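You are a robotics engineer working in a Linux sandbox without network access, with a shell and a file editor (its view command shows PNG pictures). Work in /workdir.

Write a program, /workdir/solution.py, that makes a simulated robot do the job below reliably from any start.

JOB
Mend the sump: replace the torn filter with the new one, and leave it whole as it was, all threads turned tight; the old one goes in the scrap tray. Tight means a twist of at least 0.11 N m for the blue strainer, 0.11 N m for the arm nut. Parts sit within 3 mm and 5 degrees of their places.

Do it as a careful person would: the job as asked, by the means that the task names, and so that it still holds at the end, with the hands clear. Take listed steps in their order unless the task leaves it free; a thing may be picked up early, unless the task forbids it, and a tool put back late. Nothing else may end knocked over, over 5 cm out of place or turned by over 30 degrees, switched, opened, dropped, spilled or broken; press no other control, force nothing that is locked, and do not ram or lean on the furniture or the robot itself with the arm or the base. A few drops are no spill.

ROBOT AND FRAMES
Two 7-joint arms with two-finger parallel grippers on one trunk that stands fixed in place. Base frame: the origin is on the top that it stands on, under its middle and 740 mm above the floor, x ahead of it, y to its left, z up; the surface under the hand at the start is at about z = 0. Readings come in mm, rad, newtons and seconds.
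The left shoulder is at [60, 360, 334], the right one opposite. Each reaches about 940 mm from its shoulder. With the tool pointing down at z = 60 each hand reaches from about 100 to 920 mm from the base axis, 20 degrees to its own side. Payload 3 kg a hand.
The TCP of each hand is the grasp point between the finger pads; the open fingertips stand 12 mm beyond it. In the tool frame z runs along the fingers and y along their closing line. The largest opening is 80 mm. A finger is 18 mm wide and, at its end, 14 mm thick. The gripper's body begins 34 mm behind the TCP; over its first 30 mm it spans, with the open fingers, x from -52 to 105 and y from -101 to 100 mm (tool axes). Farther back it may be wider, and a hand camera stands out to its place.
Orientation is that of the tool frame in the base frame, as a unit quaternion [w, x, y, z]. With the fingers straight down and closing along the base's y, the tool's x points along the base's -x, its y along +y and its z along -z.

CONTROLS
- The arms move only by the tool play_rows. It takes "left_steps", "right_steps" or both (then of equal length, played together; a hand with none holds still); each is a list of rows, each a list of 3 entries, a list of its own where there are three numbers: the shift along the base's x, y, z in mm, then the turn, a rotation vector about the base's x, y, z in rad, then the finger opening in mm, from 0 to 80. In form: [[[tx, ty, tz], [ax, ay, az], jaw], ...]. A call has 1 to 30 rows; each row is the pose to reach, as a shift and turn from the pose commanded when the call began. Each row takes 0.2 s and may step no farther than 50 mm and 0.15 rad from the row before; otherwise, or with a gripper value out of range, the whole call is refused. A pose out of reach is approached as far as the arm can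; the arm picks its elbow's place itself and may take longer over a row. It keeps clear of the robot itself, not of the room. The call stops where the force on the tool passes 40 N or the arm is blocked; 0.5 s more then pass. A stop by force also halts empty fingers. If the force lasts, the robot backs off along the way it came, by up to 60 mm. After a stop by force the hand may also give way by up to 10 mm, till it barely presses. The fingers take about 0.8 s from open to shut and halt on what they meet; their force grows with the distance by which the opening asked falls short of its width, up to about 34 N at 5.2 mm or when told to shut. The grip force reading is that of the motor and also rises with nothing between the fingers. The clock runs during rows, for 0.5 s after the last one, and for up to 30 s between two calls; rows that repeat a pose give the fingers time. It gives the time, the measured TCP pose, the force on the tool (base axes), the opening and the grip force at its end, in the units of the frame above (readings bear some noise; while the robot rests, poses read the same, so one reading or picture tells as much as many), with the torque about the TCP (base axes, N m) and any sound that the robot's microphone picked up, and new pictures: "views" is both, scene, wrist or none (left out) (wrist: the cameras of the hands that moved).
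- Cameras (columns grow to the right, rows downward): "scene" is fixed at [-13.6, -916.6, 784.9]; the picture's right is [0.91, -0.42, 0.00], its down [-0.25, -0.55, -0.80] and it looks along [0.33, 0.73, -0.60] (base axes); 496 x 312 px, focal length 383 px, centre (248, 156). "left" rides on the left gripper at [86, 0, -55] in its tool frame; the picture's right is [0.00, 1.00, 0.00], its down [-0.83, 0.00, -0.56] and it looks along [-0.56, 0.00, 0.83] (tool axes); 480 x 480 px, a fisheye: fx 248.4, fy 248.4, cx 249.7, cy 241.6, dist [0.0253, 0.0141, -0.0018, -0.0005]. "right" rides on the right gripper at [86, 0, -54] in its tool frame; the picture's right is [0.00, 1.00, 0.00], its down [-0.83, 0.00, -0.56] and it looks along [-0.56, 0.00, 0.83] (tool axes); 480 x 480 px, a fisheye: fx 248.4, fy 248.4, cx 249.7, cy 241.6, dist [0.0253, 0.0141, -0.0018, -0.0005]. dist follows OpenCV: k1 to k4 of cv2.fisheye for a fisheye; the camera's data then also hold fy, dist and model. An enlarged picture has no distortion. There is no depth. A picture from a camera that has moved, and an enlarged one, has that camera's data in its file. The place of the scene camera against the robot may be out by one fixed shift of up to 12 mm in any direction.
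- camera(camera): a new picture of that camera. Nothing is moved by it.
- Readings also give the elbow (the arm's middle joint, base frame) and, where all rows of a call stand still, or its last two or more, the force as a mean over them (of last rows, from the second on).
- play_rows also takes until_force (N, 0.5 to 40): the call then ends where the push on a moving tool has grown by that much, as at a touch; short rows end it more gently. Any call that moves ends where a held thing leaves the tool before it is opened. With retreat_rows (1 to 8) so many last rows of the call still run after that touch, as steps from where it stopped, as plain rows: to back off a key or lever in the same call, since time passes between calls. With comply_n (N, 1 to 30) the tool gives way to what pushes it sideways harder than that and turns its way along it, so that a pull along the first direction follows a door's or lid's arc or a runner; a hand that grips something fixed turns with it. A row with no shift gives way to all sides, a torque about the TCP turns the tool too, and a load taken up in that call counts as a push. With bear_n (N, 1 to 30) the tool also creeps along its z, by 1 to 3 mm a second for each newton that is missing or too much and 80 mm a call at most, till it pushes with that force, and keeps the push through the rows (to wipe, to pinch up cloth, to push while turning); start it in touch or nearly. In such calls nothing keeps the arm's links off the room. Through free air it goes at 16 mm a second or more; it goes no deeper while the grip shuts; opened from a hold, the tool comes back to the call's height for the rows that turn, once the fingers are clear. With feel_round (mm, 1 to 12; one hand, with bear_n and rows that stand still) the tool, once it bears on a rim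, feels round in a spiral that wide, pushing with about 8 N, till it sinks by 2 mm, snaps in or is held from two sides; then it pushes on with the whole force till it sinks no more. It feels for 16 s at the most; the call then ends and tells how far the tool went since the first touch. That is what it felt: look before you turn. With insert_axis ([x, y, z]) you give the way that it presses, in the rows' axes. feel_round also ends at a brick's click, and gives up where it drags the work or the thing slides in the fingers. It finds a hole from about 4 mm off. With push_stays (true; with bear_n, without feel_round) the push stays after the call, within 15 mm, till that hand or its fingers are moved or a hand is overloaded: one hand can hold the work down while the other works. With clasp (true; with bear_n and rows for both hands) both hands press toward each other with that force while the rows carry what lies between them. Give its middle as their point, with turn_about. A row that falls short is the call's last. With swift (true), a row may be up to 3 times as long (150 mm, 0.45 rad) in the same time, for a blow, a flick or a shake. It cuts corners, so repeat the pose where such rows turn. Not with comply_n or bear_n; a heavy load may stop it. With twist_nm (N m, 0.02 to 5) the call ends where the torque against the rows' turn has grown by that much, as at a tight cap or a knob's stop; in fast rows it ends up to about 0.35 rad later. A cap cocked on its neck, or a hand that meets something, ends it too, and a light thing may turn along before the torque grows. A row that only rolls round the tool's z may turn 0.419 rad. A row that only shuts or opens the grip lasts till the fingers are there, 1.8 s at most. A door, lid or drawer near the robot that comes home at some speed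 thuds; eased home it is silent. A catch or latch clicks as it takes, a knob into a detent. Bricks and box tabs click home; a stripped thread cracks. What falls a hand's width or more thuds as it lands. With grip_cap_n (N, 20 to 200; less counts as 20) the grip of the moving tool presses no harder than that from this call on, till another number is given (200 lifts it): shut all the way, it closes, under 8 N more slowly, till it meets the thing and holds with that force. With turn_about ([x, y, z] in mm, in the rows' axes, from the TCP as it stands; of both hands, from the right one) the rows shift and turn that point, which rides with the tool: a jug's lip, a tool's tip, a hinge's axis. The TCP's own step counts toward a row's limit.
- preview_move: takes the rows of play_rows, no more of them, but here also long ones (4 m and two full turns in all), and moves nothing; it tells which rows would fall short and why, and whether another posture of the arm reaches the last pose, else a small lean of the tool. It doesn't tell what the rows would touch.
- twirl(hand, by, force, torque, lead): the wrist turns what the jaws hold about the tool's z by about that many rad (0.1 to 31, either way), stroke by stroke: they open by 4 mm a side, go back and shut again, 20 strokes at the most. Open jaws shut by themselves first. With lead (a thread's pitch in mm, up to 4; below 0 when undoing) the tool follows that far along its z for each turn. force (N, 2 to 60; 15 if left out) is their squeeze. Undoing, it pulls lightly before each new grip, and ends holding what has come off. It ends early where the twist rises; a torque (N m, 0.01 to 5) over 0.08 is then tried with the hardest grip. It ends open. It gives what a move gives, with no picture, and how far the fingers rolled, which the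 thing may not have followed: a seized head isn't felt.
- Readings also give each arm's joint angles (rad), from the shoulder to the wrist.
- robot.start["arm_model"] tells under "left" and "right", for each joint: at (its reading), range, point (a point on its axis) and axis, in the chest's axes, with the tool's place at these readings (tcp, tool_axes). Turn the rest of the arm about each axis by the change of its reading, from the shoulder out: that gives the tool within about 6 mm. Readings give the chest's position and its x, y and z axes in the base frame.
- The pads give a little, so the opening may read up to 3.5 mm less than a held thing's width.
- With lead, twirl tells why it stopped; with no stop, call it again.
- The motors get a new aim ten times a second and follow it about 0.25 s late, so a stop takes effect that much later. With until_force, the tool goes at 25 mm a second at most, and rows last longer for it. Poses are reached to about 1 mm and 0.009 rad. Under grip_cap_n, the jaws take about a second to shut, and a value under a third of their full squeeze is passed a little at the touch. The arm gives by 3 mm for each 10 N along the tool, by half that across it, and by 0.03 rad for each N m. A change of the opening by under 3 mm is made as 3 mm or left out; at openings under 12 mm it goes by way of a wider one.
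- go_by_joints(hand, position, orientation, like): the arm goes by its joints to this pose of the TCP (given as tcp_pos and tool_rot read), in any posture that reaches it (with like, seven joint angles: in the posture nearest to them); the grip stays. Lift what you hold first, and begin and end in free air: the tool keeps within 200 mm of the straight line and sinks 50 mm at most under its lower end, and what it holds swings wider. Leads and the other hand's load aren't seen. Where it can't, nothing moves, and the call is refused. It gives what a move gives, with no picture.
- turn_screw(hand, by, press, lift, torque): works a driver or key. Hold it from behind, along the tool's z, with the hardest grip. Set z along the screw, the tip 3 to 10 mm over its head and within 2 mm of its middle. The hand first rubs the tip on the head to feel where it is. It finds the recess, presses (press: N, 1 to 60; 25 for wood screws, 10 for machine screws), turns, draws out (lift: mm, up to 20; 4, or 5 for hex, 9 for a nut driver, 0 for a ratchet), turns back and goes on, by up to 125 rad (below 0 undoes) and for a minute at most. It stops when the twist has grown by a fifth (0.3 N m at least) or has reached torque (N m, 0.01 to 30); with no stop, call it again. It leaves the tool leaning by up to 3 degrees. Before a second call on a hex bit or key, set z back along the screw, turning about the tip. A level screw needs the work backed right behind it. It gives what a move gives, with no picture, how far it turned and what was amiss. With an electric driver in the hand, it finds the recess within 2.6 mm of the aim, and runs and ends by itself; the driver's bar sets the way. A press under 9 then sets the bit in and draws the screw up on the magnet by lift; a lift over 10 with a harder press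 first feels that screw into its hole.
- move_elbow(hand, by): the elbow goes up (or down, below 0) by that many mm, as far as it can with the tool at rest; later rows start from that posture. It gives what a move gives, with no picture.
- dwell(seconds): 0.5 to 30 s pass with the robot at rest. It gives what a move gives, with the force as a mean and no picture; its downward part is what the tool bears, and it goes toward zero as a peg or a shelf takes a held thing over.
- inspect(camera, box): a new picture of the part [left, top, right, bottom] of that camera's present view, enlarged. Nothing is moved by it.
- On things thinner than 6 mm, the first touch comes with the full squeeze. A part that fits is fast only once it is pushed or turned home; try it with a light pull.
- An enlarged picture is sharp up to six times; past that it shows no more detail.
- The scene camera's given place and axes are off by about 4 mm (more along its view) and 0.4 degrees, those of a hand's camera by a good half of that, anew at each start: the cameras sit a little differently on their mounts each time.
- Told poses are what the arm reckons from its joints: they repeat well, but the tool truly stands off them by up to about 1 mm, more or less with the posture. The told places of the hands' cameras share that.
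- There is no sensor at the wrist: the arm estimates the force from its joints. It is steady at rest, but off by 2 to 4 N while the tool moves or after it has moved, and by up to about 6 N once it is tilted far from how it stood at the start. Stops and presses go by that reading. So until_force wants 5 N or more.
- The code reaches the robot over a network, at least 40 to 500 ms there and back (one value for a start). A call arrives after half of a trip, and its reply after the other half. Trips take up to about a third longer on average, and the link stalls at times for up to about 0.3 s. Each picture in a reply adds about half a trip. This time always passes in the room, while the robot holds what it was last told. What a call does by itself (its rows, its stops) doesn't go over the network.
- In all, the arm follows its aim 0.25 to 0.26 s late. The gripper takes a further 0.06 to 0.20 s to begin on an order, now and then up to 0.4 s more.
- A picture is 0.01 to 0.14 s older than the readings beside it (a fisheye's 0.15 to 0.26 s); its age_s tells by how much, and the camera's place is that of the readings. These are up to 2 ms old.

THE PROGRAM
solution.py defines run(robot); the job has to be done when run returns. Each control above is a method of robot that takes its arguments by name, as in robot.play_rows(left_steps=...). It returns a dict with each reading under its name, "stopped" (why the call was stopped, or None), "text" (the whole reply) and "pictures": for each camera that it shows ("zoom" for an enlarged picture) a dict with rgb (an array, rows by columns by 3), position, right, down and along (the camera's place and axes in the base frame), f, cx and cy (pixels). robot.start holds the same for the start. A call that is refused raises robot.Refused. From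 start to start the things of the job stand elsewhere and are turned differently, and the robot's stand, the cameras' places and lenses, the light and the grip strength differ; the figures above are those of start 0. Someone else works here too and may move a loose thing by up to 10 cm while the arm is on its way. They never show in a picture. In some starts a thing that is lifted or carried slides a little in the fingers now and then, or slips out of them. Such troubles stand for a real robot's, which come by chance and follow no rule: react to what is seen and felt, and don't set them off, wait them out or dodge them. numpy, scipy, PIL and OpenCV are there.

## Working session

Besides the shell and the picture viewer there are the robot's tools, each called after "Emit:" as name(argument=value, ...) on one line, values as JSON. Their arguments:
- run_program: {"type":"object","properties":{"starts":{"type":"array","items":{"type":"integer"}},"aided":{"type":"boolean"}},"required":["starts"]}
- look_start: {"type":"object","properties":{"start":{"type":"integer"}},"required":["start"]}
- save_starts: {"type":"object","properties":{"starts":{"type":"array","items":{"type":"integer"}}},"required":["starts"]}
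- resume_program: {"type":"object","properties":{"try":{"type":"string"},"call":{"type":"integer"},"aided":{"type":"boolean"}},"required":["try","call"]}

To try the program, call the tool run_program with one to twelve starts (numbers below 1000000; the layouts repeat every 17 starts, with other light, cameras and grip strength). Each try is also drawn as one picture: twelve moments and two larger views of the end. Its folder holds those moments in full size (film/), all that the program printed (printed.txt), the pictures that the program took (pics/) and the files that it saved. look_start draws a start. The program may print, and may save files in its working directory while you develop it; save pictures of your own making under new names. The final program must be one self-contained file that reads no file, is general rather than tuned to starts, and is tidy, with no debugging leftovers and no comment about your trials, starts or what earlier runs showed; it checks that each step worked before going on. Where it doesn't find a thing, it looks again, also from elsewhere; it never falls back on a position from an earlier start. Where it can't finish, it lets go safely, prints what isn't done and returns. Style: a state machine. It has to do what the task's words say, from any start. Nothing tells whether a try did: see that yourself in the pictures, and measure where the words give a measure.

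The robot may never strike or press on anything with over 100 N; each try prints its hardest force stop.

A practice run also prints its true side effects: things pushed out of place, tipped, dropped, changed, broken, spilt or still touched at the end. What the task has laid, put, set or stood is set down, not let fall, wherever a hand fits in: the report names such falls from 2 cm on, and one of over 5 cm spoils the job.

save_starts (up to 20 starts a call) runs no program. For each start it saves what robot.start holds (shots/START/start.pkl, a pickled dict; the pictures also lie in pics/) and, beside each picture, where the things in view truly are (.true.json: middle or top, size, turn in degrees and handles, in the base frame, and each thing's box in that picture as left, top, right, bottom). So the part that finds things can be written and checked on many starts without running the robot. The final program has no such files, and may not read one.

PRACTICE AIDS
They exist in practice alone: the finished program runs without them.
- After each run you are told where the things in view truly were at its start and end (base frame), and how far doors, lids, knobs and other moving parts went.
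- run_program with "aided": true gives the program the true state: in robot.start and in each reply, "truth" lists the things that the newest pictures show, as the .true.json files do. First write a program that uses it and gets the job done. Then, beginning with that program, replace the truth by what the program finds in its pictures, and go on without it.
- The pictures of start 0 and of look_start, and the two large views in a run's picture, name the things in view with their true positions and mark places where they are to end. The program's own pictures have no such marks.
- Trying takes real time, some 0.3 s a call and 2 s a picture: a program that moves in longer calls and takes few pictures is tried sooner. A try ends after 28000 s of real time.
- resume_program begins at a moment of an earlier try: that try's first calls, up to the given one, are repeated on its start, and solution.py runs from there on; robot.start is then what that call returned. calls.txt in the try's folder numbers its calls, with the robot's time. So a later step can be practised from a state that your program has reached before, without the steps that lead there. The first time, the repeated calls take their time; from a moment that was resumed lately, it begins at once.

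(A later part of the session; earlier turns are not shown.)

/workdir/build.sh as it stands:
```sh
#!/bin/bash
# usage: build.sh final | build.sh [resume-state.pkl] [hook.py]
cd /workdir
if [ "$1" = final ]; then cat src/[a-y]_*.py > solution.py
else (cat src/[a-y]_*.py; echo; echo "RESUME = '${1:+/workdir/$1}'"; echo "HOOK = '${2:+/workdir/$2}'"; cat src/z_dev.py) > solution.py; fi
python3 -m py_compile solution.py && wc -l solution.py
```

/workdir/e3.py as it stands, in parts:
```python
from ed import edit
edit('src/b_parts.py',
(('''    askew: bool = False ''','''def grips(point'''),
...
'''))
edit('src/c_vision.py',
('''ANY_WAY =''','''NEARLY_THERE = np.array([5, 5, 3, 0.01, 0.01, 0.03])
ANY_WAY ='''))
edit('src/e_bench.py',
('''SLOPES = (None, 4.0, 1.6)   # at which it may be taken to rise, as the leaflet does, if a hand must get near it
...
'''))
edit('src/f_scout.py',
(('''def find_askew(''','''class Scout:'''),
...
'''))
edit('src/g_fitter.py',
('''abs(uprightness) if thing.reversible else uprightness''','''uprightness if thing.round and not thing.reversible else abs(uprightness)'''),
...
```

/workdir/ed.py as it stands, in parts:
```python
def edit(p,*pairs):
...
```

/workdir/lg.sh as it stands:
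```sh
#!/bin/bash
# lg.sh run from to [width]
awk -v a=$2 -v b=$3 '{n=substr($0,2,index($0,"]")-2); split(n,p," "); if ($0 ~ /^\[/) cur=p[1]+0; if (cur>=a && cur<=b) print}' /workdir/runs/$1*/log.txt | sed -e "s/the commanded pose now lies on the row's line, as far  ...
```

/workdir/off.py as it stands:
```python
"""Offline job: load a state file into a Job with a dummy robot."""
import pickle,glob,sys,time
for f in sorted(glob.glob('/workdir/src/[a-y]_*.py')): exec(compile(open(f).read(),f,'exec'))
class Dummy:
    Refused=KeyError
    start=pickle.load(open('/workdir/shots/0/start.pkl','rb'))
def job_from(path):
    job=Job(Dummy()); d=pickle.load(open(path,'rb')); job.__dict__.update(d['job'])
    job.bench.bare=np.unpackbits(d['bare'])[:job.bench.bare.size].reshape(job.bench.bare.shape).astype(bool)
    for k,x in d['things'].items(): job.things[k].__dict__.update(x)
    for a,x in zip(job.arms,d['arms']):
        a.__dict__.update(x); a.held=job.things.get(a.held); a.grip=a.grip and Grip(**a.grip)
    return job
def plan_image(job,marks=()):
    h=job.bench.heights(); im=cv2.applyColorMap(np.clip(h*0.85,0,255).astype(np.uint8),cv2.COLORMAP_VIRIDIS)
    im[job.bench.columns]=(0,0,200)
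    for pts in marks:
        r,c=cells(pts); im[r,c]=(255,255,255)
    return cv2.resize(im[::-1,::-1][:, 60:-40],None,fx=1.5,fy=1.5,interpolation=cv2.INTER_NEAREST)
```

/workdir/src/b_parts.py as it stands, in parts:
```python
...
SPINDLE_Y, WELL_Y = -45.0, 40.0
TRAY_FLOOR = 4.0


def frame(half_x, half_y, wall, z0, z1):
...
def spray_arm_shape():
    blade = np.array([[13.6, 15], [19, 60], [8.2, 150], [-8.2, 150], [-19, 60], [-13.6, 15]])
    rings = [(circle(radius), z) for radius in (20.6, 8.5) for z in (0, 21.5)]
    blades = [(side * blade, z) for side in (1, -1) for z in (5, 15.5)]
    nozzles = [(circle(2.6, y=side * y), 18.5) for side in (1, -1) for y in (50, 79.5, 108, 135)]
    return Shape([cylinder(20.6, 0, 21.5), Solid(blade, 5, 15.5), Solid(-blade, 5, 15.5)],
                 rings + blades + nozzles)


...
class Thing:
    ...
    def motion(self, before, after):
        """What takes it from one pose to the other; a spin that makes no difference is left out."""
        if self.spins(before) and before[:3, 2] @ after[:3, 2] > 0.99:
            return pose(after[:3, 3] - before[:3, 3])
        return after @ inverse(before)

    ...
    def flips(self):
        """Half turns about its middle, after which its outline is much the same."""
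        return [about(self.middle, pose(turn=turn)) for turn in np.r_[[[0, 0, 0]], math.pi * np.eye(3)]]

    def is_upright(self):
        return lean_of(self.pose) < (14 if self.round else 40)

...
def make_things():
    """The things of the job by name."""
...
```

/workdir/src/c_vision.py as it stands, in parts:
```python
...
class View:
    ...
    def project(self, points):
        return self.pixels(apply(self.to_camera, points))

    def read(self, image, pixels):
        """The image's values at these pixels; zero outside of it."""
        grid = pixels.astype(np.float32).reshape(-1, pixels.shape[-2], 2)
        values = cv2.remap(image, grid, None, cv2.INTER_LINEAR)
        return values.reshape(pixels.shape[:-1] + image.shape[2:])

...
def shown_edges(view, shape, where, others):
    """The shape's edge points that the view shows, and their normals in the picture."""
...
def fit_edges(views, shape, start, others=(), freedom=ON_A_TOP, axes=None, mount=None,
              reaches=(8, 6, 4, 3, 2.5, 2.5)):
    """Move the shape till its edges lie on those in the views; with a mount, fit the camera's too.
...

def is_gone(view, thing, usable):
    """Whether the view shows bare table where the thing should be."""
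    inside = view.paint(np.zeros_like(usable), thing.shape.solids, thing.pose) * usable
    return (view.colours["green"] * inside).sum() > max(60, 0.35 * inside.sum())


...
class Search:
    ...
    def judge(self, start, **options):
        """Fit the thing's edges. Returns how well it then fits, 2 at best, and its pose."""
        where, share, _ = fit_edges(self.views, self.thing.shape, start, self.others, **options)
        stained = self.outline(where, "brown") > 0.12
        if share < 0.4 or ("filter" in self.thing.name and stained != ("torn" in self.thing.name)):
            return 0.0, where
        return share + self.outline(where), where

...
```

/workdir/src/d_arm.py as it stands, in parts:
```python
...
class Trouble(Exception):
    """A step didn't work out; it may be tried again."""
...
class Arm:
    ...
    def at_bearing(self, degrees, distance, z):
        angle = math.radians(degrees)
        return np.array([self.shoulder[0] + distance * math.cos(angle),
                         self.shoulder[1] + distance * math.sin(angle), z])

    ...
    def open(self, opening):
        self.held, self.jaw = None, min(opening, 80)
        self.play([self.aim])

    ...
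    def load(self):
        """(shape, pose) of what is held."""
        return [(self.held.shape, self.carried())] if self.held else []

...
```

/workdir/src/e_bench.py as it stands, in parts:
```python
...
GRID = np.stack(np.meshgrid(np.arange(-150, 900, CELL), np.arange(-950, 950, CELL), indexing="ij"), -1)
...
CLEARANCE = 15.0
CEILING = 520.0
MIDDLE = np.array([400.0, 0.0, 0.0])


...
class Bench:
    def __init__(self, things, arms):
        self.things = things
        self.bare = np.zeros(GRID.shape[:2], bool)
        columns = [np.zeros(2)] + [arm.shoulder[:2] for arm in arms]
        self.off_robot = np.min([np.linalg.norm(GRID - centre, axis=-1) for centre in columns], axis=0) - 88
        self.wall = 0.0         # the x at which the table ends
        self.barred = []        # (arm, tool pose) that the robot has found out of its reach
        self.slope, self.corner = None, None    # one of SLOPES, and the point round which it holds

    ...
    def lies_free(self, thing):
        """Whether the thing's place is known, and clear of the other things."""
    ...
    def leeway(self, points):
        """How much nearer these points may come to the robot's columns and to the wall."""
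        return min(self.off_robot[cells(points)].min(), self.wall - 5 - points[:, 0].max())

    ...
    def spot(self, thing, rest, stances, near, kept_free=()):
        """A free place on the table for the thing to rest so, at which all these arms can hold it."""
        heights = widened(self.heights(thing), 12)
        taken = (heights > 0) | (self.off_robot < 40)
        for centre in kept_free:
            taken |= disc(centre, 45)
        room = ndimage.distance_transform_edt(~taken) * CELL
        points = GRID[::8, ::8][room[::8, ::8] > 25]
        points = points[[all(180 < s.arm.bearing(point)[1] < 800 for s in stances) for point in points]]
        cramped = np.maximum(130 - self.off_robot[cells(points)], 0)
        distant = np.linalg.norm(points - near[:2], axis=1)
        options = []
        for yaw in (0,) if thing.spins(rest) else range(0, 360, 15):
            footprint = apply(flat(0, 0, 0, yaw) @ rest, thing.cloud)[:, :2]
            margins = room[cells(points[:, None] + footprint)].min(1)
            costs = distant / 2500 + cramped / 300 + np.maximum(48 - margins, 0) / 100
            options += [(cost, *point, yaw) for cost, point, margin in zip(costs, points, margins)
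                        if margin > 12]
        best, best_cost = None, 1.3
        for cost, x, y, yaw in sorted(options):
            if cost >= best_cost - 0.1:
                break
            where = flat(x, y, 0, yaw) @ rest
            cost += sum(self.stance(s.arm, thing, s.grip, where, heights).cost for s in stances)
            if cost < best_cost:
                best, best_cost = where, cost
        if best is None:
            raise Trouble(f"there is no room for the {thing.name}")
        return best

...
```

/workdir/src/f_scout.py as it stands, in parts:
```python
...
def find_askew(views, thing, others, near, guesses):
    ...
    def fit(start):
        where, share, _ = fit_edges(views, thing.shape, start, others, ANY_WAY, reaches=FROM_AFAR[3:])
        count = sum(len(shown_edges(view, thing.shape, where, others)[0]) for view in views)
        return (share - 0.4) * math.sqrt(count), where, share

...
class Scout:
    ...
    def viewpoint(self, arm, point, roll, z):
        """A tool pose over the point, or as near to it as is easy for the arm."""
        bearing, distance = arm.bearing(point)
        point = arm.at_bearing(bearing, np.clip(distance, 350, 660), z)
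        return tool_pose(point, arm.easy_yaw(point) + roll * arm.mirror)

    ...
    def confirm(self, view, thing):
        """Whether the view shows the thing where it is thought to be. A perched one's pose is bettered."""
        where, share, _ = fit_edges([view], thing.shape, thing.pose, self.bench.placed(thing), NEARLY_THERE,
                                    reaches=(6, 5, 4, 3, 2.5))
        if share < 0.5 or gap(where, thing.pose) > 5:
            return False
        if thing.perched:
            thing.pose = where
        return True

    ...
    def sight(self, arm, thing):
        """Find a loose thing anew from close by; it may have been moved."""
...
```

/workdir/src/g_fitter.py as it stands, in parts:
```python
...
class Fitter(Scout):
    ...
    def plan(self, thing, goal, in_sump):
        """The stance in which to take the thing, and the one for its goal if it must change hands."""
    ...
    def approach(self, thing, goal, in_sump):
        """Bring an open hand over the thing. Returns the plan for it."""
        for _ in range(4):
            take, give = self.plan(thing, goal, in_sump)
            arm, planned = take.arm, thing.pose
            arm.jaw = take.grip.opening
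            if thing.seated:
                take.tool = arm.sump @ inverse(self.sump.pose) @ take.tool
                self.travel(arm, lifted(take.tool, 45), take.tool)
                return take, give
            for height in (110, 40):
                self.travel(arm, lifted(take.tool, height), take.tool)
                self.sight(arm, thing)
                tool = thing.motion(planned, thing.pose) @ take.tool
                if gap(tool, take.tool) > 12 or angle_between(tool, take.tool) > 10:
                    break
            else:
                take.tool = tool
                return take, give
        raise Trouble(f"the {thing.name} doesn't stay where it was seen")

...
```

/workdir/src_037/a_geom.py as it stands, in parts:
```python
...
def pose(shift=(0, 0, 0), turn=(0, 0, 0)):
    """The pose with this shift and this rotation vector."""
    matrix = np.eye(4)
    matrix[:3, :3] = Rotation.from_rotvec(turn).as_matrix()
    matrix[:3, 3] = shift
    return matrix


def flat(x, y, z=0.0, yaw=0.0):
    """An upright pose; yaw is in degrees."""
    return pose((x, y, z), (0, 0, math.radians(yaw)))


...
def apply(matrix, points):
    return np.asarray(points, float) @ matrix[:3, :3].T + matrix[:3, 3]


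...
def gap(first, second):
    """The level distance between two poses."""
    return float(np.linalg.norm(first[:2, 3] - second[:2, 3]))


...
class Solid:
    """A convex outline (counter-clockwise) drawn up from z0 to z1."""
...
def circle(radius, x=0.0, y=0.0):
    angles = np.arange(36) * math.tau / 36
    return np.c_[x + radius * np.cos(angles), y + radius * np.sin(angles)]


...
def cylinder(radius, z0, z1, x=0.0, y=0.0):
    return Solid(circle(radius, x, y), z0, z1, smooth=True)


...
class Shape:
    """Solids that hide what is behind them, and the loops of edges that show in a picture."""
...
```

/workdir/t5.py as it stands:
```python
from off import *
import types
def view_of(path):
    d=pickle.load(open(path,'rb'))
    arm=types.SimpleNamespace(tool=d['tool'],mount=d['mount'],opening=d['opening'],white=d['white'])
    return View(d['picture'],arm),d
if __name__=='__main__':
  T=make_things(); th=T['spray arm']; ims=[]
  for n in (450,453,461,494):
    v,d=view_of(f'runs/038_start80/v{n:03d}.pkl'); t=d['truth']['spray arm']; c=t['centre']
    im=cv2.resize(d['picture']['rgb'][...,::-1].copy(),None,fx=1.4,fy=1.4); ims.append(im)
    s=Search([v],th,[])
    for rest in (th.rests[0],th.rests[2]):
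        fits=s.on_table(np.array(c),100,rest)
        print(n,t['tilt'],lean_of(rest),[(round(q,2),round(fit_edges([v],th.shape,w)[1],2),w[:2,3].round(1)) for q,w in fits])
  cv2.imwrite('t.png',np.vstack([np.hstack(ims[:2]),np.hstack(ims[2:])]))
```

View /workdir/t.png

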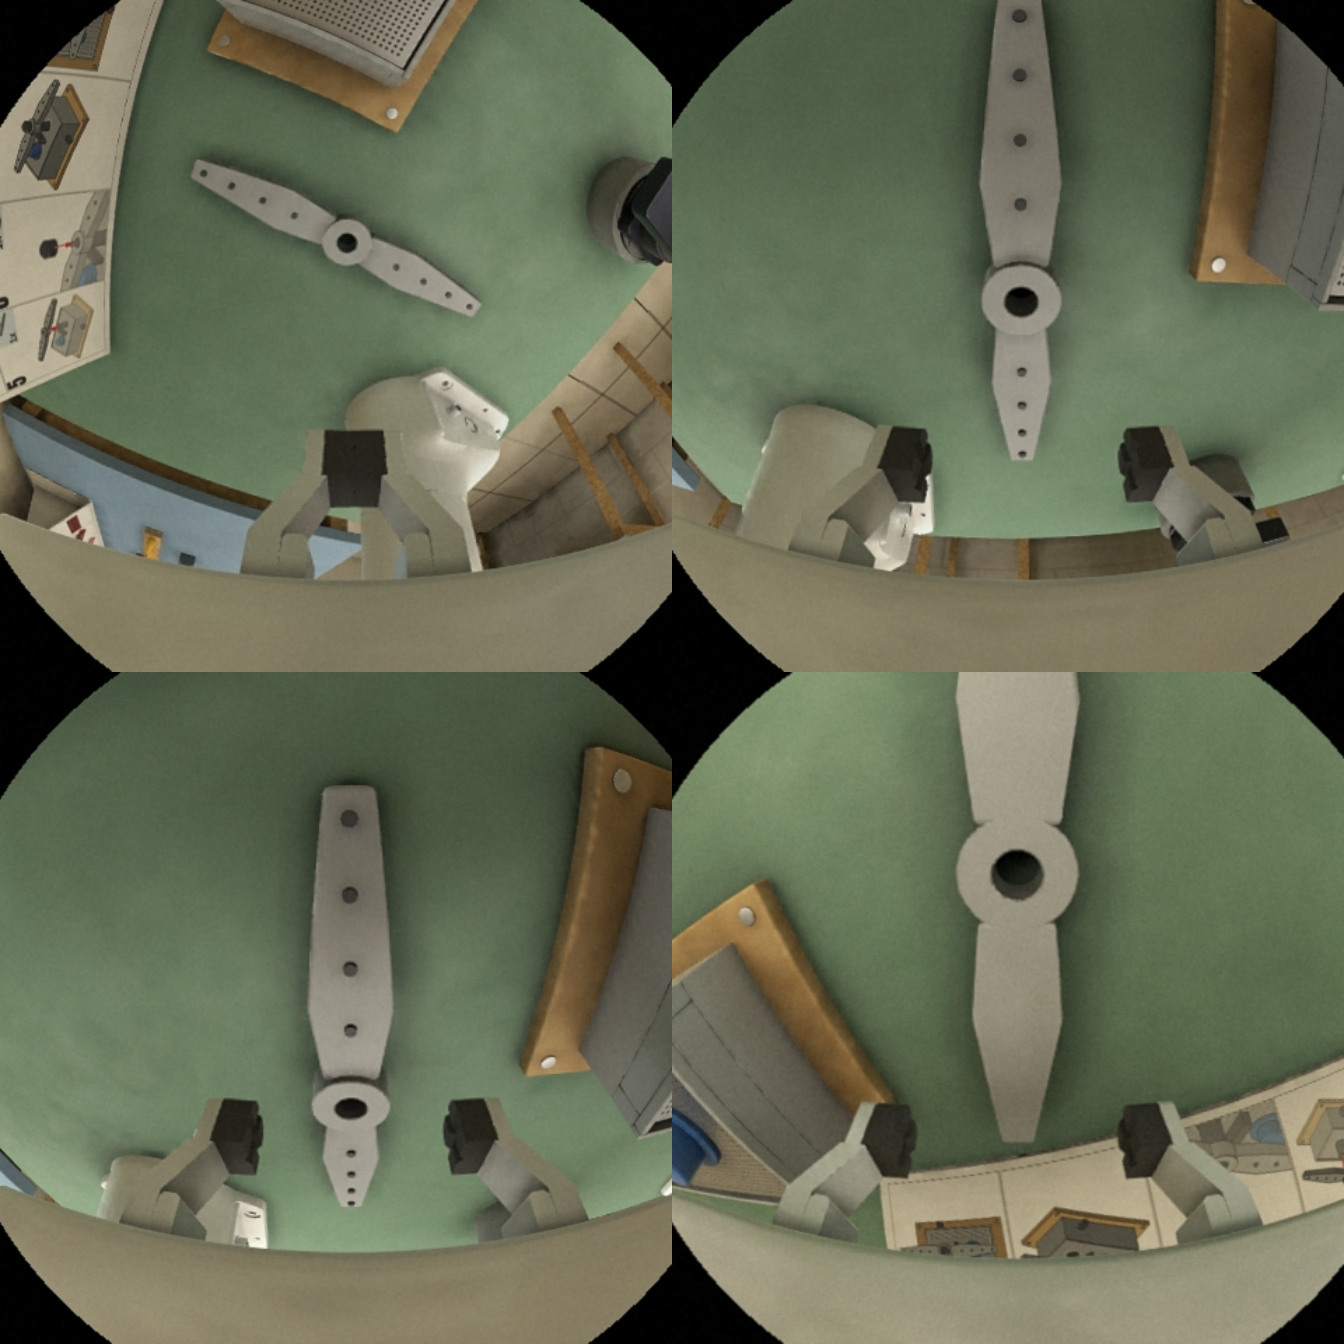

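```bash
cd /workdir && cat > t6.py <<'E'
from t5 import *
import off,glob,random
data=[]
for f in sorted(glob.glob('runs/03[0-8]*/v*.pkl')):
    try: d=pickle.load(open(f,'rb'))
    except Exception: continue
    t=d['truth'].get('spray arm')
    if not t or d['held']=='spray arm' or 'tilt' not in t: continue
    if t['centre'][2]>12 or t['tilt'] not in (0,180): continue
    eye=np.array(d['picture']['position']); dist=np.linalg.norm(eye-t['centre'])
    data.append((f,t['tilt'],dist,t['centre'],t['yaw']))
pickle.dump(data,open('spray_views.pkl','wb'))
print(len(data),sum(x[1]==180 for x in data),sorted({x[0][5:16] for x in data if x[1]==180}))
E
time python3 t6.py
```

```text
2255 28 ['030_start0/', '031_start0/', '032_start0/', '033_start2/', '033_start6/', '038_start80']
real	0m17.053s
user	0m1.616s
sys	0m2.533s
```

```bash
cd /workdir && cat > t7.py <<'E'
from t5 import *
import random
data=pickle.load(open('spray_views.pkl','rb')); random.seed(1)
def shape(z0,z1,zn,top=21.5,w=(13.6,19,8.2),ln=150):
    blade = np.array([[w[0], 15], [w[1], 60], [w[2], ln], [-w[2], ln], [-w[1], 60], [-w[0], 15]])
    rings = [(circle(radius), z) for radius in (20.6, 8.5) for z in (0, top)]
    blades = [(side * blade, z) for side in (1, -1) for z in (z0, z1)]
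    nozzles = [(circle(2.6, y=side * y), zn) for side in (1, -1) for y in (50, 79.5, 108, 135)]
    return Shape([cylinder(20.6, 0, top), Solid(blade, z0, z1), Solid(-blade, z0, z1)], rings + blades + nozzles)
th=make_things()['spray arm']
def start(x): return flat(x[3][0],x[3][1],0,x[4]+90)@th.rests[0 if x[1]==0 else 2]
def usable(x):
    v,d=view_of(x[0]); return (v,start(x)) if len(shown_edges(v,th.shape,start(x),())[0])>130 else None
if __name__=='__main__':
  up=[x for x in data if x[1]==0 and x[2]<260]; random.shuffle(up)
  U=[u for u in map(usable,up[:70]) if u][:24]; D=[u for u in map(usable,[x for x in data if x[1]==180]) if u]
  print(len(U),len(D))
  def score(s): return [np.mean([fit_edges([v],s,w,reaches=(5,4,3,2.5))[1] for v,w in S]).round(3) for S in (U,D)]
  print('now',score(th.shape))
  for z0 in (0,2,4,6): print(z0,[(z1,*map(float,score(shape(z0,z1,18.5)))) for z1 in (14,15.5,16.5,17.5,19)])
E
time python3 t7.py
```

```text
24 25
now [np.float64(0.74), np.float64(0.589)]
0 [(14, 0.701, 0.787), (15.5, 0.76, 0.793), (16.5, 0.749, 0.778), (17.5, 0.697, 0.766), (19, 0.617, 0.746)]
2 [(14, 0.71, 0.72), (15.5, 0.758, 0.735), (16.5, 0.756, 0.737), (17.5, 0.722, 0.741), (19, 0.639, 0.716)]
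4 [(14, 0.699, 0.612), (15.5, 0.748, 0.641), (16.5, 0.757, 0.645), (17.5, 0.719, 0.657), (19, 0.656, 0.665)]
6 [(14, 0.688, 0.585), (15.5, 0.736, 0.564), (16.5, 0.735, 0.578), (17.5, 0.688, 0.591), (19, 0.647, 0.595)]
real	0m13.109s
user	0m12.691s
sys	0m0.587s
```

```bash
cd /workdir && cat > t8.py <<'E'
from t7 import *
up=[x for x in data if x[1]==0 and x[2]<260]; random.shuffle(up)
U=[u for u in map(usable,up[:90]) if u][:36]; D=[u for u in map(usable,[x for x in data if x[1]==180]) if u]
def score(s): return [float(np.mean([fit_edges([v],s,w,reaches=(5,4,3,2.5))[1] for v,w in S]).round(3)) for S in (U,D)]
print('z0',[(z,score(shape(z,16,18.5))) for z in (-0.5,0,0.5,1)])
print('zn',[(z,score(shape(0.3,16,z))) for z in (16.5,17.5,18.5,19.5)])
print('top',[(z,score(shape(0.3,16,18,z))) for z in (20.5,21.5,22.3)])
print('w0',[(z,score(shape(0.3,16,18,w=(z,19,8.2)))) for z in (12.6,13.2,14.2)])
print('w1',[(z,score(shape(0.3,16,18,w=(13.6,z,8.2)))) for z in (18.3,19,19.6)])
print('w2',[(z,score(shape(0.3,16,18,w=(13.6,19,z)))) for z in (7.6,8.8)])
s=shape(0.3,16,18)
NOZ=np.array([(0,side*y,17.5) for side in (1,-1) for y in (50,79.5,108,135)])
def contrast(v,w):
    if w[2,2]<0: w=w@th.flips()[2]
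    a,b=v.project(apply(w,NOZ)),v.project(apply(w,NOZ*[1,1,1]-np.sign(NOZ)*[0,13,1.5]))
    ok=(v.read(v.usable,a)>0.99)&(v.read(v.usable,b)>0.99)
    c=(v.read(v.log,b)-v.read(v.log,a)).mean(-1)[ok]
    return (float(np.median(c)),len(c)) if len(c) else (None,0)
alld=[x for x in data if x[1]==180]+random.sample([x for x in data if x[1]==0],500)
res=[]
for x in alld:
    v,d=view_of(x[0]); w=start(x)
    if len(shown_edges(v,s,w,())[0])<60: continue
    w2,share,_=fit_edges([v],s,w)
    if share<0.5: continue
    c,n=contrast(v,w2)
    if n: res.append((x[1],x[2],c,n,share,x[0]))
for tilt in (0,180):
  for lo,hi in ((0,200),(200,300),(300,400),(400,500),(500,900)):
    cs=[r[2] for r in res if r[0]==tilt and lo<=r[1]<hi]
    if cs: print(tilt,lo,hi,len(cs),np.percentile(cs,[0,2,10,50,100]).round(2))
print([(r[5][5:],round(r[1]),round(r[2],2),r[3],round(r[4],2)) for r in res if r[0]==0 and r[2]<0.12 and r[1]<400])
E
time python3 t8.py
```

```text
z0 [(-0.5, [0.745, 0.808]), (0, [0.753, 0.783]), (0.5, [0.756, 0.812]), (1, [0.762, 0.796])]
zn [(16.5, [0.742, 0.785]), (17.5, [0.752, 0.785]), (18.5, [0.754, 0.785]), (19.5, [0.737, 0.785])]
top [(20.5, [0.731, 0.785]), (21.5, [0.751, 0.785]), (22.3, [0.75, 0.784])]
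w0 [(12.6, [0.728, 0.724]), (13.2, [0.748, 0.776]), (14.2, [0.742, 0.786])]
w1 [(18.3, [0.732, 0.686]), (19, [0.751, 0.785]), (19.6, [0.707, 0.788])]
w2 [(7.6, [0.754, 0.733]), (8.8, [0.73, 0.817])]
0 0 200 55 [0.41 0.52 0.56 0.65 1.17]
0 200 300 78 [-0.07  0.15  0.48  0.65  0.98]
0 300 400 55 [-0.05 -0.01  0.26  0.54  1.14]
0 400 500 36 [-0.08 -0.04  0.16  0.36  0.71]
0 500 900 33 [-0.1  -0.1   0.09  0.27  0.55]
180 0 200 7 [-0.02 -0.02 -0.02 -0.01  0.02]
180 200 300 5 [-0.02 -0.02 -0.02 -0.02  0.  ]
180 300 400 7 [-0.02 -0.01 -0.01  0.    0.01]
180 400 500 5 [-0.02 -0.02 -0.01 -0.01  0.  ]
180 500 900 1 [-0.02 -0.02 -0.02 -0.02 -0.02]
[('033_start0/v336.pkl', 367, 0.1, 8, 0.55), ('037_start61/v283.pkl', 248, 0.06, 2, 0.57), ('030_start5/v232.pkl', 300, -0.07, 7, 0.56), ('030_start3/v352.pkl', 369, 0.04, 8, 0.73), ('036_start3/v496.pkl', 353, 0.01, 1, 0.57), ('037_start63/v402.pkl', 391, -0.05, 6, 0.66), ('030_start3/v344.pkl', 370, -0.02, 8, 0.68)]
real	0m29.915s
user	0m28.142s
sys	0m0.882s
```

```bash
cd /workdir && cat > e1.py <<'E'
from ed import edit
edit('src/b_parts.py',
 ('''TRAY_FLOOR = 4.0
''','''TRAY_FLOOR = 4.0
NOZZLES = np.array([(0, side * y, 18.0) for side in (1, -1) for y in (50, 79.5, 108, 135)])
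'''),
 ("[8.2, 150], [-8.2, 150]","[8.4, 150], [-8.4, 150]"),
 ("for z in (5, 15.5)]","for z in (0.5, 16)]"),
 ("    nozzles = [(circle(2.6, y=side * y), 18.5) for side in (1, -1) for y in (50, 79.5, 108, 135)]\n",
  "    nozzles = [(circle(2.6, x, y), z) for x, y, z in NOZZLES]\n"),
 ("Solid(blade, 5, 15.5), Solid(-blade, 5, 15.5)]","Solid(blade, 0.5, 16), Solid(-blade, 0.5, 16)]"))
edit('src/c_vision.py',
 ('''def is_gone(view, thing, usable):
''','''def is_belied(views, thing, where):
    """Whether the spray arm's dark nozzles, which show from above only, speak against this pose."""
    if thing.name != "spray arm" or abs(where[2, 2]) < 0.7:
        return False
    upright, darkness = where[2, 2] > 0, []
    face = where if upright else where @ thing.flips()[2]
    for view in views:
        pixels = view.project(apply(face, [NOZZLES, NOZZLES - np.sign(NOZZLES) * [0, 13, 2]]))
        nozzles, blade = view.read(view.log, pixels).mean(-1)
        darkness += list((blade - nozzles)[view.read(view.usable, pixels).min(0) > 0.99])
    return len(darkness) > 1 and (np.median(darkness) > 0.1) != upright


def is_gone(view, thing, usable):
'''),
 ('''        if share < 0.4 or ("filter" in self.thing.name and stained != ("torn" in self.thing.name)):
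''','''        wrong_filter = "filter" in self.thing.name and stained != ("torn" in self.thing.name)
        if share < 0.4 or wrong_filter or is_belied(self.views, self.thing, where):
'''))
edit('src/e_bench.py',
 ('''        columns = [np.zeros(2)] + [arm.shoulder[:2] for arm in arms]
        self.off_robot = np.min([np.linalg.norm(GRID - centre, axis=-1) for centre in columns], axis=0) - 88
''','''        columns = [(0, POLE_RADIUS)] + [(arm.shoulder[:2], COLUMN_RADIUS) for arm in arms]
        self.off_robot = np.min([np.linalg.norm(GRID - axis, axis=-1) - radius for axis, radius in columns], 0)
'''),
 ("CEILING = 520.0\n","CEILING = 520.0\nPOLE_RADIUS, COLUMN_RADIUS = 55.0, 88.0     # of the robot's middle post and of each arm's foot\n"),
 ("np.maximum(130 - self.off_robot","np.maximum(160 - self.off_robot"))
edit('src/f_scout.py',
 ('''        count = sum(len(shown_edges(view, thing.shape, where, others)[0]) for view in views)
''','''        share *= not is_belied(views, thing, where)
        count = sum(len(shown_edges(view, thing.shape, where, others)[0]) for view in views)
'''),
 ('''        point = arm.at_bearing(bearing, np.clip(distance, 350, 660), z)
''','''        bearing = arm.mirror * max(arm.mirror * bearing, -67)       # keeps the wrist off the middle post
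        point = arm.at_bearing(bearing, np.clip(distance, 350, 660), z)
'''),
 ("        if share < 0.5 or gap(where, thing.pose) > 5:","        if share < 0.5 or gap(where, thing.pose) > 5 or is_belied([view], thing, where):"))
edit('src/g_fitter.py',
 ('''        """Bring an open hand over the thing. Returns the plan for it."""
''','''        """Bring an open hand over the thing. Returns the plan for it."""
        upright = thing.is_upright()
'''),
 ('''                self.sight(arm, thing)
                tool = thing.motion(planned''','''                self.sight(arm, thing)
                if thing.is_upright() != upright:
                    raise Trouble(f"the {thing.name} doesn't lie as it seemed to")
                tool = thing.motion(planned'''))
E
python3 e1.py && ./build.sh && python3 -u smoke.py | tail -2
cat > reach.py <<'E'
import off,sys
from off import *
W=off.WRIST_BODY
j=job_from('runs/038_start75/state152.pkl'); j.bench.wall=GRID[j.bench.bare.sum(1)>20,0,0].max()
j.things['arm nut'].pose=flat(480,-350)
def setr(r): j.bench.off_robot=np.minimum(np.min([np.linalg.norm(GRID-a.shoulder[:2],axis=-1) for a in j.arms],axis=0)-88,np.linalg.norm(GRID,axis=-1)-r)
rng=np.random.default_rng(0)
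for name,k in (('spray arm',0),('spray arm',2),('filter',1),('blue strainer',1),('blue strainer',0)):
    th=j.things[name]; keep=(th.pose,th.seated); th.seated=False; th.fell=False; res=[]
    for _ in range(60):
        x,y=rng.uniform(70,270),rng.uniform(-230,230); w=flat(x,y,0,rng.uniform(0,360))@th.rests[k]
        th.pose=w; setr(45)
        if not j.bench.lies_free(th) or j.bench.leeway(apply(w,th.cloud))<0: continue
        row=[]
        for r,wb in ((88,np.zeros((1,3))),(88,W),(55,W)):
            setr(r); off.WRIST_BODY=wb; th.pose=w
            try: j.plan(th,None,False); row.append(1)
            except Trouble: row.append(0)
        res.append((x,y,*row))
    res=np.array(res); print(name,k,len(res),res[:,2:].mean(0).round(2),[(int(x),int(y)) for x,y,a,b,c in res if not c],flush=True)
    th.pose,th.seated=keep
E
time python3 reach.py
```

```text
2118 solution.py
smoke ok
spray arm 0 39 [0.95 0.67 0.85] [(94, 78), (109, 203), (99, 217), (78, 106), (75, 100), (81, -54)]
spray arm 2 39 [0.97 0.74 0.9 ] [(84, -197), (88, 36), (92, -42), (148, 226)]
filter 1 59 [0.95 0.85 0.97] [(88, -227), (72, -7)]
blue strainer 1 60 [0.92 0.87 0.98] [(260, -215)]
blue strainer 0 60 [0.95 0.95 1.  ] []
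real	1m21.922s
user	1m17.839s
sys	0m4.189s
```

```bash
cd /workdir && ls runs/038_start75/state15* runs/038_start80/state44* && ./build.sh runs/038_start75/state152.pkl
```

```text
runs/038_start75/state151.pkl
runs/038_start75/state152.pkl
runs/038_start80/state446.pkl
runs/038_start80/state447.pkl
2118 solution.py
```

Emit:
resume_program(try="038_start75", call=152, aided=true)

```text
start 75: the program ran to its end; ended at 1272 s after 498 calls; force stops 0; side effects: none; picture: runs/039_start75/film.png
truly, at the start (base frame, mm): filter middle [235.0, -485.0, 29.0], turned 67.0 degrees; steel screen middle [370.0, -200.0, 81.0], turned -90.0 degrees; spray arm middle [370.0, -245.0, 123.0], turned -90.0 degrees; blue strainer middle [370.0, -160.0, 72.0], turned -90.0 degrees; arm nut middle [370.0, -245.0, 146.0], turned -90.0 degrees; scrap tray top [479.0, -492.0, 4.0], turned -106.0 degrees; sump leaflet middle [577.0, 149.0, 133.0], turned -72.0 degrees; scrap tray middle [479.0, -492.0, 14.0], turned -106.0 degrees
truly, at the end (base frame, mm): steel screen middle [370.0, -200.0, 81.0], turned -90.0 degrees; spray arm middle [370.0, -246.0, 123.0], turned -90.0 degrees; blue strainer middle [370.0, -160.0, 72.0], turned -25.0 degrees; arm nut middle [370.0, -245.0, 146.0], turned 3.0 degrees; torn filter middle [481.0, -494.0, 33.0], turned -161.0 degrees; scrap tray top [479.0, -492.0, 4.0], turned -106.0 degrees; sump leaflet middle [577.0, 149.0, 133.0], turned -72.0 degrees
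@161 TURN_OVER spray arm: Trouble: no hand can get at the spray arm or its place.
@418 PUT_IN blue strainer: Trouble: the blue strainer slipped in the left hand.
@464 PUT_IN blue strainer: The blue strainer is tight: it bore 0.48 N m.
@515 PUT_IN spray arm: Trouble: the spray arm slipped in the left hand.
@628 PUT_IN arm nut: The arm nut is tight: it bore 0.51 N m.
@650 CHECK : The sump is mended.
```

```bash
cd /workdir; grep -c leant runs/039_start75/log.txt; ./lg.sh 039_start75 152 215 200 | sed 's/ J \[[^]]*\]//' | grep -v "photo\|follow\|swing\|locate\| open " | cut -c1-190; ./build.sh runs/038_start80/state447.pkl
```

```text
0
[152 0.0] STATE FIND spray arm
[161 275.4] examine [spray arm:(189.0 -72.5 26.3 y-41.2 l163.5),(335.9 -106.2 162.7 y-31.2 l0.5)] -> True 31.7s TRUE [188.0,-70.0,15.0] y-131.0 t167 [-12.0,43.0]
[161 275.4] STATE TURN_OVER spray arm
[161 275.4] PRINT Trouble: no hand can get at the spray arm or its place.
[161 275.4] STATE RECOVER 
[161 275.4] STATE FIND spray arm
[170 321.6] examine [spray arm:(188.3 -73.0 26.5 y-41.4 l166.3),(189.0 -72.5 26.3 y-41.2 l163.5)] -> True 30.3s TRUE [188.0,-70.0,15.0] y-131.0 t167 [-12.0,43.0]
[170 321.6] STATE TURN_OVER spray arm
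[170 321.6] plan [spray arm:(188.3 -73.0 26.5 y-41.4 l166.3),None,False] -> [<left (256.7 7.0 28.5 y-130.3 l13.7) 3.94>,None] 0.0s
[173 354.2] confirm [.,spray arm:(189.9 -70.7 29.1 y-41.4 l166.7)] -> True 0.1s TRUE [188.0,-70.0,15.0] y-131.0 t167 [-12.0,43.0]
[173 354.2] sight [left,spray arm:(189.9 -70.7 29.1 y-41.4 l166.7)] -> None 0.1s TRUE [188.0,-70.0,15.0] y-131.0 t167 [-12.0,43.0]
[176 356.8] confirm [.,spray arm:(190.8 -69.2 28.7 y-41.4 l167.5)] -> True 0.0s TRUE [188.0,-70.0,15.0] y-131.0 t167 [-12.0,43.0]
[176 356.8] sight [left,spray arm:(190.8 -69.2 28.7 y-41.4 l167.5)] -> None 0.1s TRUE [188.0,-70.0,15.0] y-131.0 t167 [-12.0,43.0]
[178 362.0] feel l 12 {uf: 7.0} (259.6 10.2 29.9 y-130.3 l12.5) F [1.9,-1.3,1.2] Tz 0.09 o 49.0 
[179 363.5] shut_on l 2 (259.5 10.4 30.7 y-130.6 l12.7) F [1.7,-1.14,2.87] Tz 0.01 o 28.3 
[180 363.5] seen_in_hand [(190.3 -70.4 28.1 y-41.0 l167.4),0.58]
[181 368.5] feel l 18 {uf: 20} (259.1 11.2 93.1 y-130.6 l12.6) F [1.2,-2.0,-1.9] Tz -0.23 o 28.3 
[181 368.5] fetch [spray arm:None] -> left 0.7s
[184 375.3] seen_in_hand [(517.1 359.5 451.8 y89.9 l179.6),0.55]
[189 393.2] pass_over r 15 {uf: 7} (340.0 -18.4 560.7 y91.7 l92.5) F [-0.4,-0.2,1.0] Tz -0.3 o 59.8 
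[190 395.3] shut_on r 2 (340.1 -18.5 560.6 y91.6 l92.5) F [-0.58,-0.36,1.12] Tz 0.05 o 39.9 
[194 407.5] spot [spray arm:None,(0.0 0.0 0.0 y90.0 l0.0),[<right None inf>],[ 410.1 -359.9 450. ],[[370. 30. 0.]]] -> (590.0 -310.0 0.0 y-165.0 l0.0) 0.2s
[200 415.9] seen_in_hand [(589.5 -310.5 65.1 y-165.1 l0.3),0.74]
[201 421.3] feel r 27 {uf: 7.0} (590.5 -309.2 22.2 y105.0 l0.4) F [-1.0,1.5,0.4] Tz 0.0 o 39.5 ["row 20: FORCE; "]
[203 423.8] feel r 3 {uf: 5} (590.1 -310.5 18.4 y104.8 l0.2) F [-0.1,1.5,0.4] Tz 0.27 o 52.8 
[205 428.3] feel r 12 {uf: 12} (590.5 -310.1 50.2 y104.8 l0.2) F [-0.2,1.1,0.0] Tz -0.02 o 66.8 
[208 430.0] sight [right,spray arm:(589.6 -310.6 0.0 y-165.3 l0.0)] -> None 0.9s TRUE [590.0,-310.0,11.0] y105.0 t0 [0.0,22.0]
[208 430.0] set_down [right,(590.0 -310.0 0.0 y-165.0 l0.0)] -> None 1.7s
[208 430.0] STATE TAKE_OFF blue strainer
[208 430.0] plan [blue strainer:(369.8 -160.3 47.0 y-0.2 l0.0),None,False] -> [<left (369.8 -160.3 92.0 y-135.2 l0.0) 0.02>,None] 0.0s
2118 solution.py
```

Emit:
resume_program(try="038_start80", call=447, aided=true)

```text
start 80: the program ran to its end; ended at 1184 s after 151 calls; force stops 0; side effects: none; picture: runs/040_start80/film.png
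truly, at the start (base frame, mm): steel screen middle [320.0, -50.0, 81.0], turned -90.0 degrees; spray arm middle [320.0, -95.0, 123.0], turned -90.0 degrees; blue strainer middle [320.0, -10.0, 72.0], turned -90.0 degrees; arm nut middle [320.0, -95.0, 146.0], turned -90.0 degrees; scrap tray top [256.0, -371.0, 4.0], turned -87.0 degrees; sump leaflet middle [548.0, 231.0, 133.0], turned -86.0 degrees; scrap tray middle [256.0, -371.0, 14.0], turned -87.0 degrees
truly, at the end (base frame, mm): steel screen middle [320.0, -50.0, 81.0], turned -90.0 degrees; spray arm middle [319.0, -95.0, 123.0], turned -90.0 degrees; blue strainer middle [320.0, -10.0, 72.0], turned -96.0 degrees; arm nut middle [320.0, -95.0, 146.0], turned 16.0 degrees; torn filter middle [261.0, -373.0, 33.0], turned -166.0 degrees; scrap tray top [256.0, -371.0, 4.0], turned -87.0 degrees; sump leaflet middle [548.0, 231.0, 133.0], turned -86.0 degrees
@580 PUT_IN arm nut: The arm nut is tight: it bore 0.56 N m.
@598 CHECK : The sump is mended.
```

```bash
cd /workdir; ./lg.sh 038_start77 358 600 200 | sed 's/ J \[[^]]*\]//' | grep "STATE\|PRINT\|examine \[\|plan \[\|spot \[\|sight \[" | cut -c1-200
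```

```text
[364 767.2] PRINT Trouble: the blue strainer slipped in the left hand.
[364 767.2] STATE RECOVER 
[364 767.2] STATE FIND blue strainer
[367 769.7] examine [blue strainer:(305.9 -264.6 12.8 y141.4 l67.0),(311.4 -251.7 162.7 y-108.8 l0.1)] -> True 0.8s TRUE [288.0,-251.0,23.0] y88.0 t67 [-18.0,64.0]
[367 769.7] STATE SET_RIGHT blue strainer
[367 769.7] plan [blue strainer:(305.9 -264.6 12.8 y141.4 l67.0),None,False] -> [<left (288.7 -251.5 28.3 y-61.1 l12.0) 0.97>,None] 0.1s
[370 774.6] sight [left,blue strainer:(306.5 -264.2 12.8 y141.9 l67.0)] -> None 0.9s TRUE [288.0,-251.0,23.0] y88.0 t67 [-18.0,64.0]
[373 778.7] sight [left,blue strainer:(306.4 -264.3 12.8 y141.6 l67.0)] -> None 0.8s TRUE [288.0,-251.0,23.0] y88.0 t67 [-18.0,64.0]
[379 792.1] spot [blue strainer:None,(9.1 8.1 6.6 y-164.4 l29.6),[<left None inf>],[400. 0. 0.],[[350. 170. 0.]]] -> (260.2 223.4 6.6 y120.6 l29.6) 0.2s
[390 814.6] PRINT Trouble: the blue strainer isn't where it was.
[390 814.6] STATE RECOVER 
[392 820.4] STATE FIND blue strainer
[399 838.0] examine [blue strainer:(322.4 234.3 12.8 y4.4 l67.0),(259.9 223.7 7.1 y120.8 l29.7)] -> True 1.0s TRUE [345.0,235.0,23.0] y-31.0 t67 [-15.0,61.0]
[399 838.0] STATE SET_RIGHT blue strainer
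[399 838.0] plan [blue strainer:(322.4 234.3 12.8 y4.4 l67.0),None,False] -> [<right (345.0 236.0 28.5 y26.9 l0.0) 1.08>,None] 0.1s
[402 843.9] sight [right,blue strainer:(321.9 234.1 12.8 y4.4 l67.0)] -> None 0.7s TRUE [345.0,235.0,23.0] y-31.0 t67 [-15.0,61.0]
[405 847.9] sight [right,blue strainer:(321.8 233.8 12.8 y5.0 l67.0)] -> None 0.6s TRUE [345.0,235.0,23.0] y-31.0 t67 [-15.0,61.0]
[410 859.4] spot [blue strainer:None,(-11.8 9.0 8.0 y-19.6 l36.9),[<right None inf>],[400. 0. 0.],[[350. 170. 0.]]] -> (241.8 161.0 8.0 y160.4 l36.9) 0.1s
[421 882.1] sight [right,blue strainer:(232.9 155.0 12.8 y157.5 l67.0)] -> None 0.8s TRUE [211.0,163.0,22.0] y88.0 t67 [-20.0,65.0]
[421 882.1] STATE SET_RIGHT blue strainer
[421 882.1] plan [blue strainer:(232.9 155.0 12.8 y157.5 l67.0),None,False] -> [<right (199.2 169.0 34.7 y157.5 l12.0) 1.22>,None] 0.1s
[424 886.6] sight [right,blue strainer:(232.5 155.0 12.8 y156.8 l67.0)] -> None 0.8s TRUE [211.0,163.0,22.0] y88.0 t67 [-20.0,65.0]
[427 890.5] sight [right,blue strainer:(233.0 155.3 12.8 y157.4 l67.0)] -> None 0.8s TRUE [211.0,163.0,22.0] y88.0 t67 [-20.0,65.0]
[432 901.8] spot [blue strainer:None,(-17.1 0.0 9.2 y0.0 l44.0),[<right None inf>],[400. 0. 0.],[[350. 170. 0.]]] -> (244.8 161.4 9.2 y150.0 l44.0) 0.1s
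[443 921.5] sight [right,blue strainer:(249.2 159.8 12.8 y148.2 l67.0)] -> None 0.7s TRUE [229.0,171.0,22.0] y79.0 t67 [-20.0,65.0]
[443 921.5] STATE SET_RIGHT blue strainer
[443 921.5] plan [blue strainer:(249.2 159.8 12.8 y148.2 l67.0),None,False] -> [<left (239.6 165.8 24.2 y-31.8 l24.0) 1.10>,None] 0.1s
[451 945.5] sight [left,blue strainer:(248.7 160.2 12.8 y148.1 l67.0)] -> None 0.7s TRUE [229.0,171.0,22.0] y79.0 t67 [-20.0,65.0]
[454 949.2] sight [left,blue strainer:(248.7 159.9 12.8 y148.1 l67.0)] -> None 0.6s TRUE [229.0,171.0,22.0] y79.0 t67 [-20.0,65.0]
[459 961.2] spot [blue strainer:None,(14.5 -0.0 7.8 y-180.0 l36.0),[<left None inf>],[400. 0. 0.],[[350. 170. 0.]]] -> (253.8 236.0 7.8 y105.0 l36.0) 0.2s
[470 981.5] sight [left,blue strainer:(247.4 262.5 34.4 y105.3 l113.0)] -> None 1.4s TRUE [241.0,284.0,25.0] y-6.0 t113 [-18.0,67.0]
[470 981.5] STATE SET_RIGHT blue strainer
[470 981.5] plan [blue strainer:(247.4 262.5 34.4 y105.3 l113.0),None,False] -> [<right (244.3 273.8 34.2 y105.3 l20.0) 2.39>,None] 0.1s
[477 1002.6] sight [right,blue strainer:(247.5 262.7 34.4 y105.6 l113.0)] -> None 0.8s TRUE [241.0,284.0,25.0] y-6.0 t113 [-18.0,67.0]
[480 1006.5] sight [right,blue strainer:(247.1 262.8 34.4 y105.6 l113.0)] -> None 0.8s TRUE [241.0,284.0,25.0] y-6.0 t113 [-18.0,67.0]
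[485 1017.7] spot [blue strainer:None,(-24.3 0.0 29.2 y0.0 l99.0),[<right None inf>],[400. 0. 0.],[[350. 170. 0.]]] -> (234.3 170.0 29.2 y-180.0 l99.0) 0.1s
[496 1038.5] sight [right,blue strainer:(175.5 171.6 12.8 y-12.7 l67.0)] -> None 0.8s TRUE [203.0,165.0,25.0] y71.0 t113 [-17.0,66.0]
[496 1038.5] STATE SET_RIGHT blue strainer
[496 1038.5] plan [blue strainer:(175.5 171.6 12.8 y-12.7 l67.0),None,False] -> [<right (213.6 163.0 34.7 y167.3 l12.0) 0.35>,None] 0.1s
[499 1043.0] sight [right,blue strainer:(226.4 164.7 34.4 y176.4 l113.0)] -> None 0.7s TRUE [203.0,165.0,25.0] y71.0 t113 [-17.0,66.0]
[499 1043.0] plan [blue strainer:(226.4 164.7 34.4 y176.4 l113.0),None,False] -> [<right (204.9 166.5 30.6 y18.9 l12.0) 1.93>,None] 0.1s
[502 1051.5] sight [right,blue strainer:(225.5 164.1 34.4 y175.5 l113.0)] -> None 0.7s TRUE [203.0,165.0,25.0] y71.0 t113 [-17.0,66.0]
[505 1055.4] sight [right,blue strainer:(225.5 164.5 34.4 y176.1 l113.0)] -> None 0.7s TRUE [203.0,165.0,25.0] y71.0 t113 [-17.0,66.0]
[510 1066.9] spot [blue strainer:None,(21.9 -8.7 16.1 y163.2 l72.8),[<right None inf>],[400. 0. 0.],[[350. 170. 0.]]] -> (333.3 -306.6 16.1 y-166.8 l72.8) 0.3s
[521 1089.1] sight [right,blue strainer:(335.2 -307.9 12.8 y-172.1 l67.0)] -> None 0.6s TRUE [312.0,-312.0,23.0] y121.0 t67 [-20.0,65.0]
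[521 1089.1] STATE SET_RIGHT blue strainer
[521 1089.1] plan [blue strainer:(335.2 -307.9 12.8 y-172.1 l67.0),None,False] -> [<left (312.7 -311.0 28.5 y-14.6 l0.0) 0.90>,None] 0.1s
[528 1108.0] sight [left,blue strainer:(334.9 -307.9 12.8 y-173.2 l67.0)] -> None 0.7s TRUE [312.0,-312.0,23.0] y121.0 t67 [-20.0,65.0]
[531 1111.8] sight [left,blue strainer:(334.9 -307.7 12.8 y-171.9 l67.0)] -> None 0.7s TRUE [312.0,-312.0,23.0] y121.0 t67 [-20.0,65.0]
[538 1127.1] spot [blue strainer:None,(4.1 9.0 5.3 y-166.1 l23.6),[<left None inf>],[400. 0. 0.],[[350. 170. 0.]]] -> (259.8 228.4 5.3 y118.9 l23.6) 0.2s
[549 1150.4] sight [left,blue strainer:(256.5 226.8 0.0 y-73.5 l0.0)] -> None 0.6s TRUE [256.0,226.0,25.0] y77.0 t0 [0.0,50.0]
[549 1150.4] STATE PUT_IN blue strainer
[549 1150.4] plan [blue strainer:(256.5 226.8 0.0 y-73.5 l0.0),(319.7 -9.5 47.0 y0.3 l0.0),True] -> [<right (256.5 226.8 45.0 y116.5 l0.0) 0.30>,<left (319.7 -9.5 92.0 y-134.7 l0.0) 0.02>] 0.1s
[556 1170.3] sight [right,blue strainer:(256.3 226.6 0.0 y-100.4 l0.0)] -> None 0.8s TRUE [256.0,226.0,25.0] y77.0 t0 [0.0,50.0]
[559 1174.4] sight [right,blue strainer:(256.5 226.8 0.0 y-140.7 l0.0)] -> None 0.8s TRUE [256.0,226.0,25.0] y77.0 t0 [0.0,50.0]
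[564 1185.0] spot [blue strainer:None,(0.0 0.0 0.0 y-0.0 l0.0),[<right (256.5 226.8 45.0 y116.5 l0.0) 0.30>,<left (319.7 -9.5 92.0 y-134.7 l0.0) 0.02>],[256.5 226.8 57. ]] -> (350.0 170.0 0.0 y-0.0 l0
[575 1207.1] sight [right,blue strainer:(350.1 170.4 0.0 y3.6 l0.0)] -> None 0.8s TRUE [351.0,170.0,25.0] y-12.0 t0 [0.0,50.0]
[575 1207.1] plan [blue strainer:(350.1 170.4 0.0 y3.6 l0.0),(319.7 -9.5 47.0 y0.3 l0.0),True] -> [<left (350.1 170.4 45.0 y-33.2 l0.0) 0.09>,None] 0.1s
[582 1227.1] sight [left,blue strainer:(350.3 170.7 0.0 y-48.0 l0.0)] -> None 0.9s TRUE [351.0,170.0,25.0] y-12.0 t0 [0.0,50.0]
[585 1231.2] sight [left,blue strainer:(350.1 171.2 0.0 y-37.9 l0.0)] -> None 0.8s TRUE [351.0,170.0,25.0] y-12.0 t0 [0.0,50.0]
```

```bash
cd /workdir && cp -r src src_040 && cat drops2.py && (echo "SALT=2; MOST=3; CHANCE=0.4; ONLY=()"; cat drops2.py) > hook.py && ./build.sh "" hook.py
```

```text
# practice only: let carried things fall on or beside the sump and the tray
import random, zlib
rng = random.Random(zlib.crc32(robot.start['pictures']['left']['rgb'].tobytes()) + SALT)
plan = dict(d=None, left=MOST)
_lift = job.lift_out
def lift_out(arm):
    _lift(arm); plan['d'] = None
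    if plan['left'] and (not ONLY or arm.held.name in ONLY) and not DEV['state'].startswith(('SET_R', 'TURN')) and rng.random() < CHANCE:
        plan['d'] = rng.uniform(8, 130); plan['tray'] = arm.held.name == 'torn filter' and rng.random() < 0.4
        if plan['tray']: plan['d'] = rng.uniform(35, 80)
job.lift_out = lift_out
def wrap(arm):
    real = arm.play
    def play(poses, **options):
        th = arm.held
        if plan['d'] is None or not th or th.pose is not None or options: return real(poses, **options)
        centre = job.tray.pose if plan['tray'] else job.sump.pose @ th.seat
        f = [gap(p @ arm.grip.pose, centre) - plan['d'] for p in [arm.aim] + poses]
        ks = [k for k in range(len(poses)) if f[k] * f[k + 1] < 0]
        if not ks: return real(poses, **options)
        k = ks[0]; a = ([arm.aim] + poses)[k]; mid = a.copy(); mid[:3, 3] += (poses[k][:3, 3] - a[:3, 3]) * f[k] / (f[k] - f[k + 1])
        plan['d'] = None; plan['left'] -= 1
        real(poses[:k] + [mid, mid]); rows = arm.rows_for([mid] * 2)
        for r in rows: r[2] = min(80.0, arm.grip.width + 25)
        arm.note(robot.play_rows(**{arm.side + '_steps': rows}))
        dlog('INJECTED DROP', th.name, dpose(arm.carried()))
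        real([arm.aim] * 2)
    arm.play = play
for a in job.arms: wrap(a)
2118 solution.py
```

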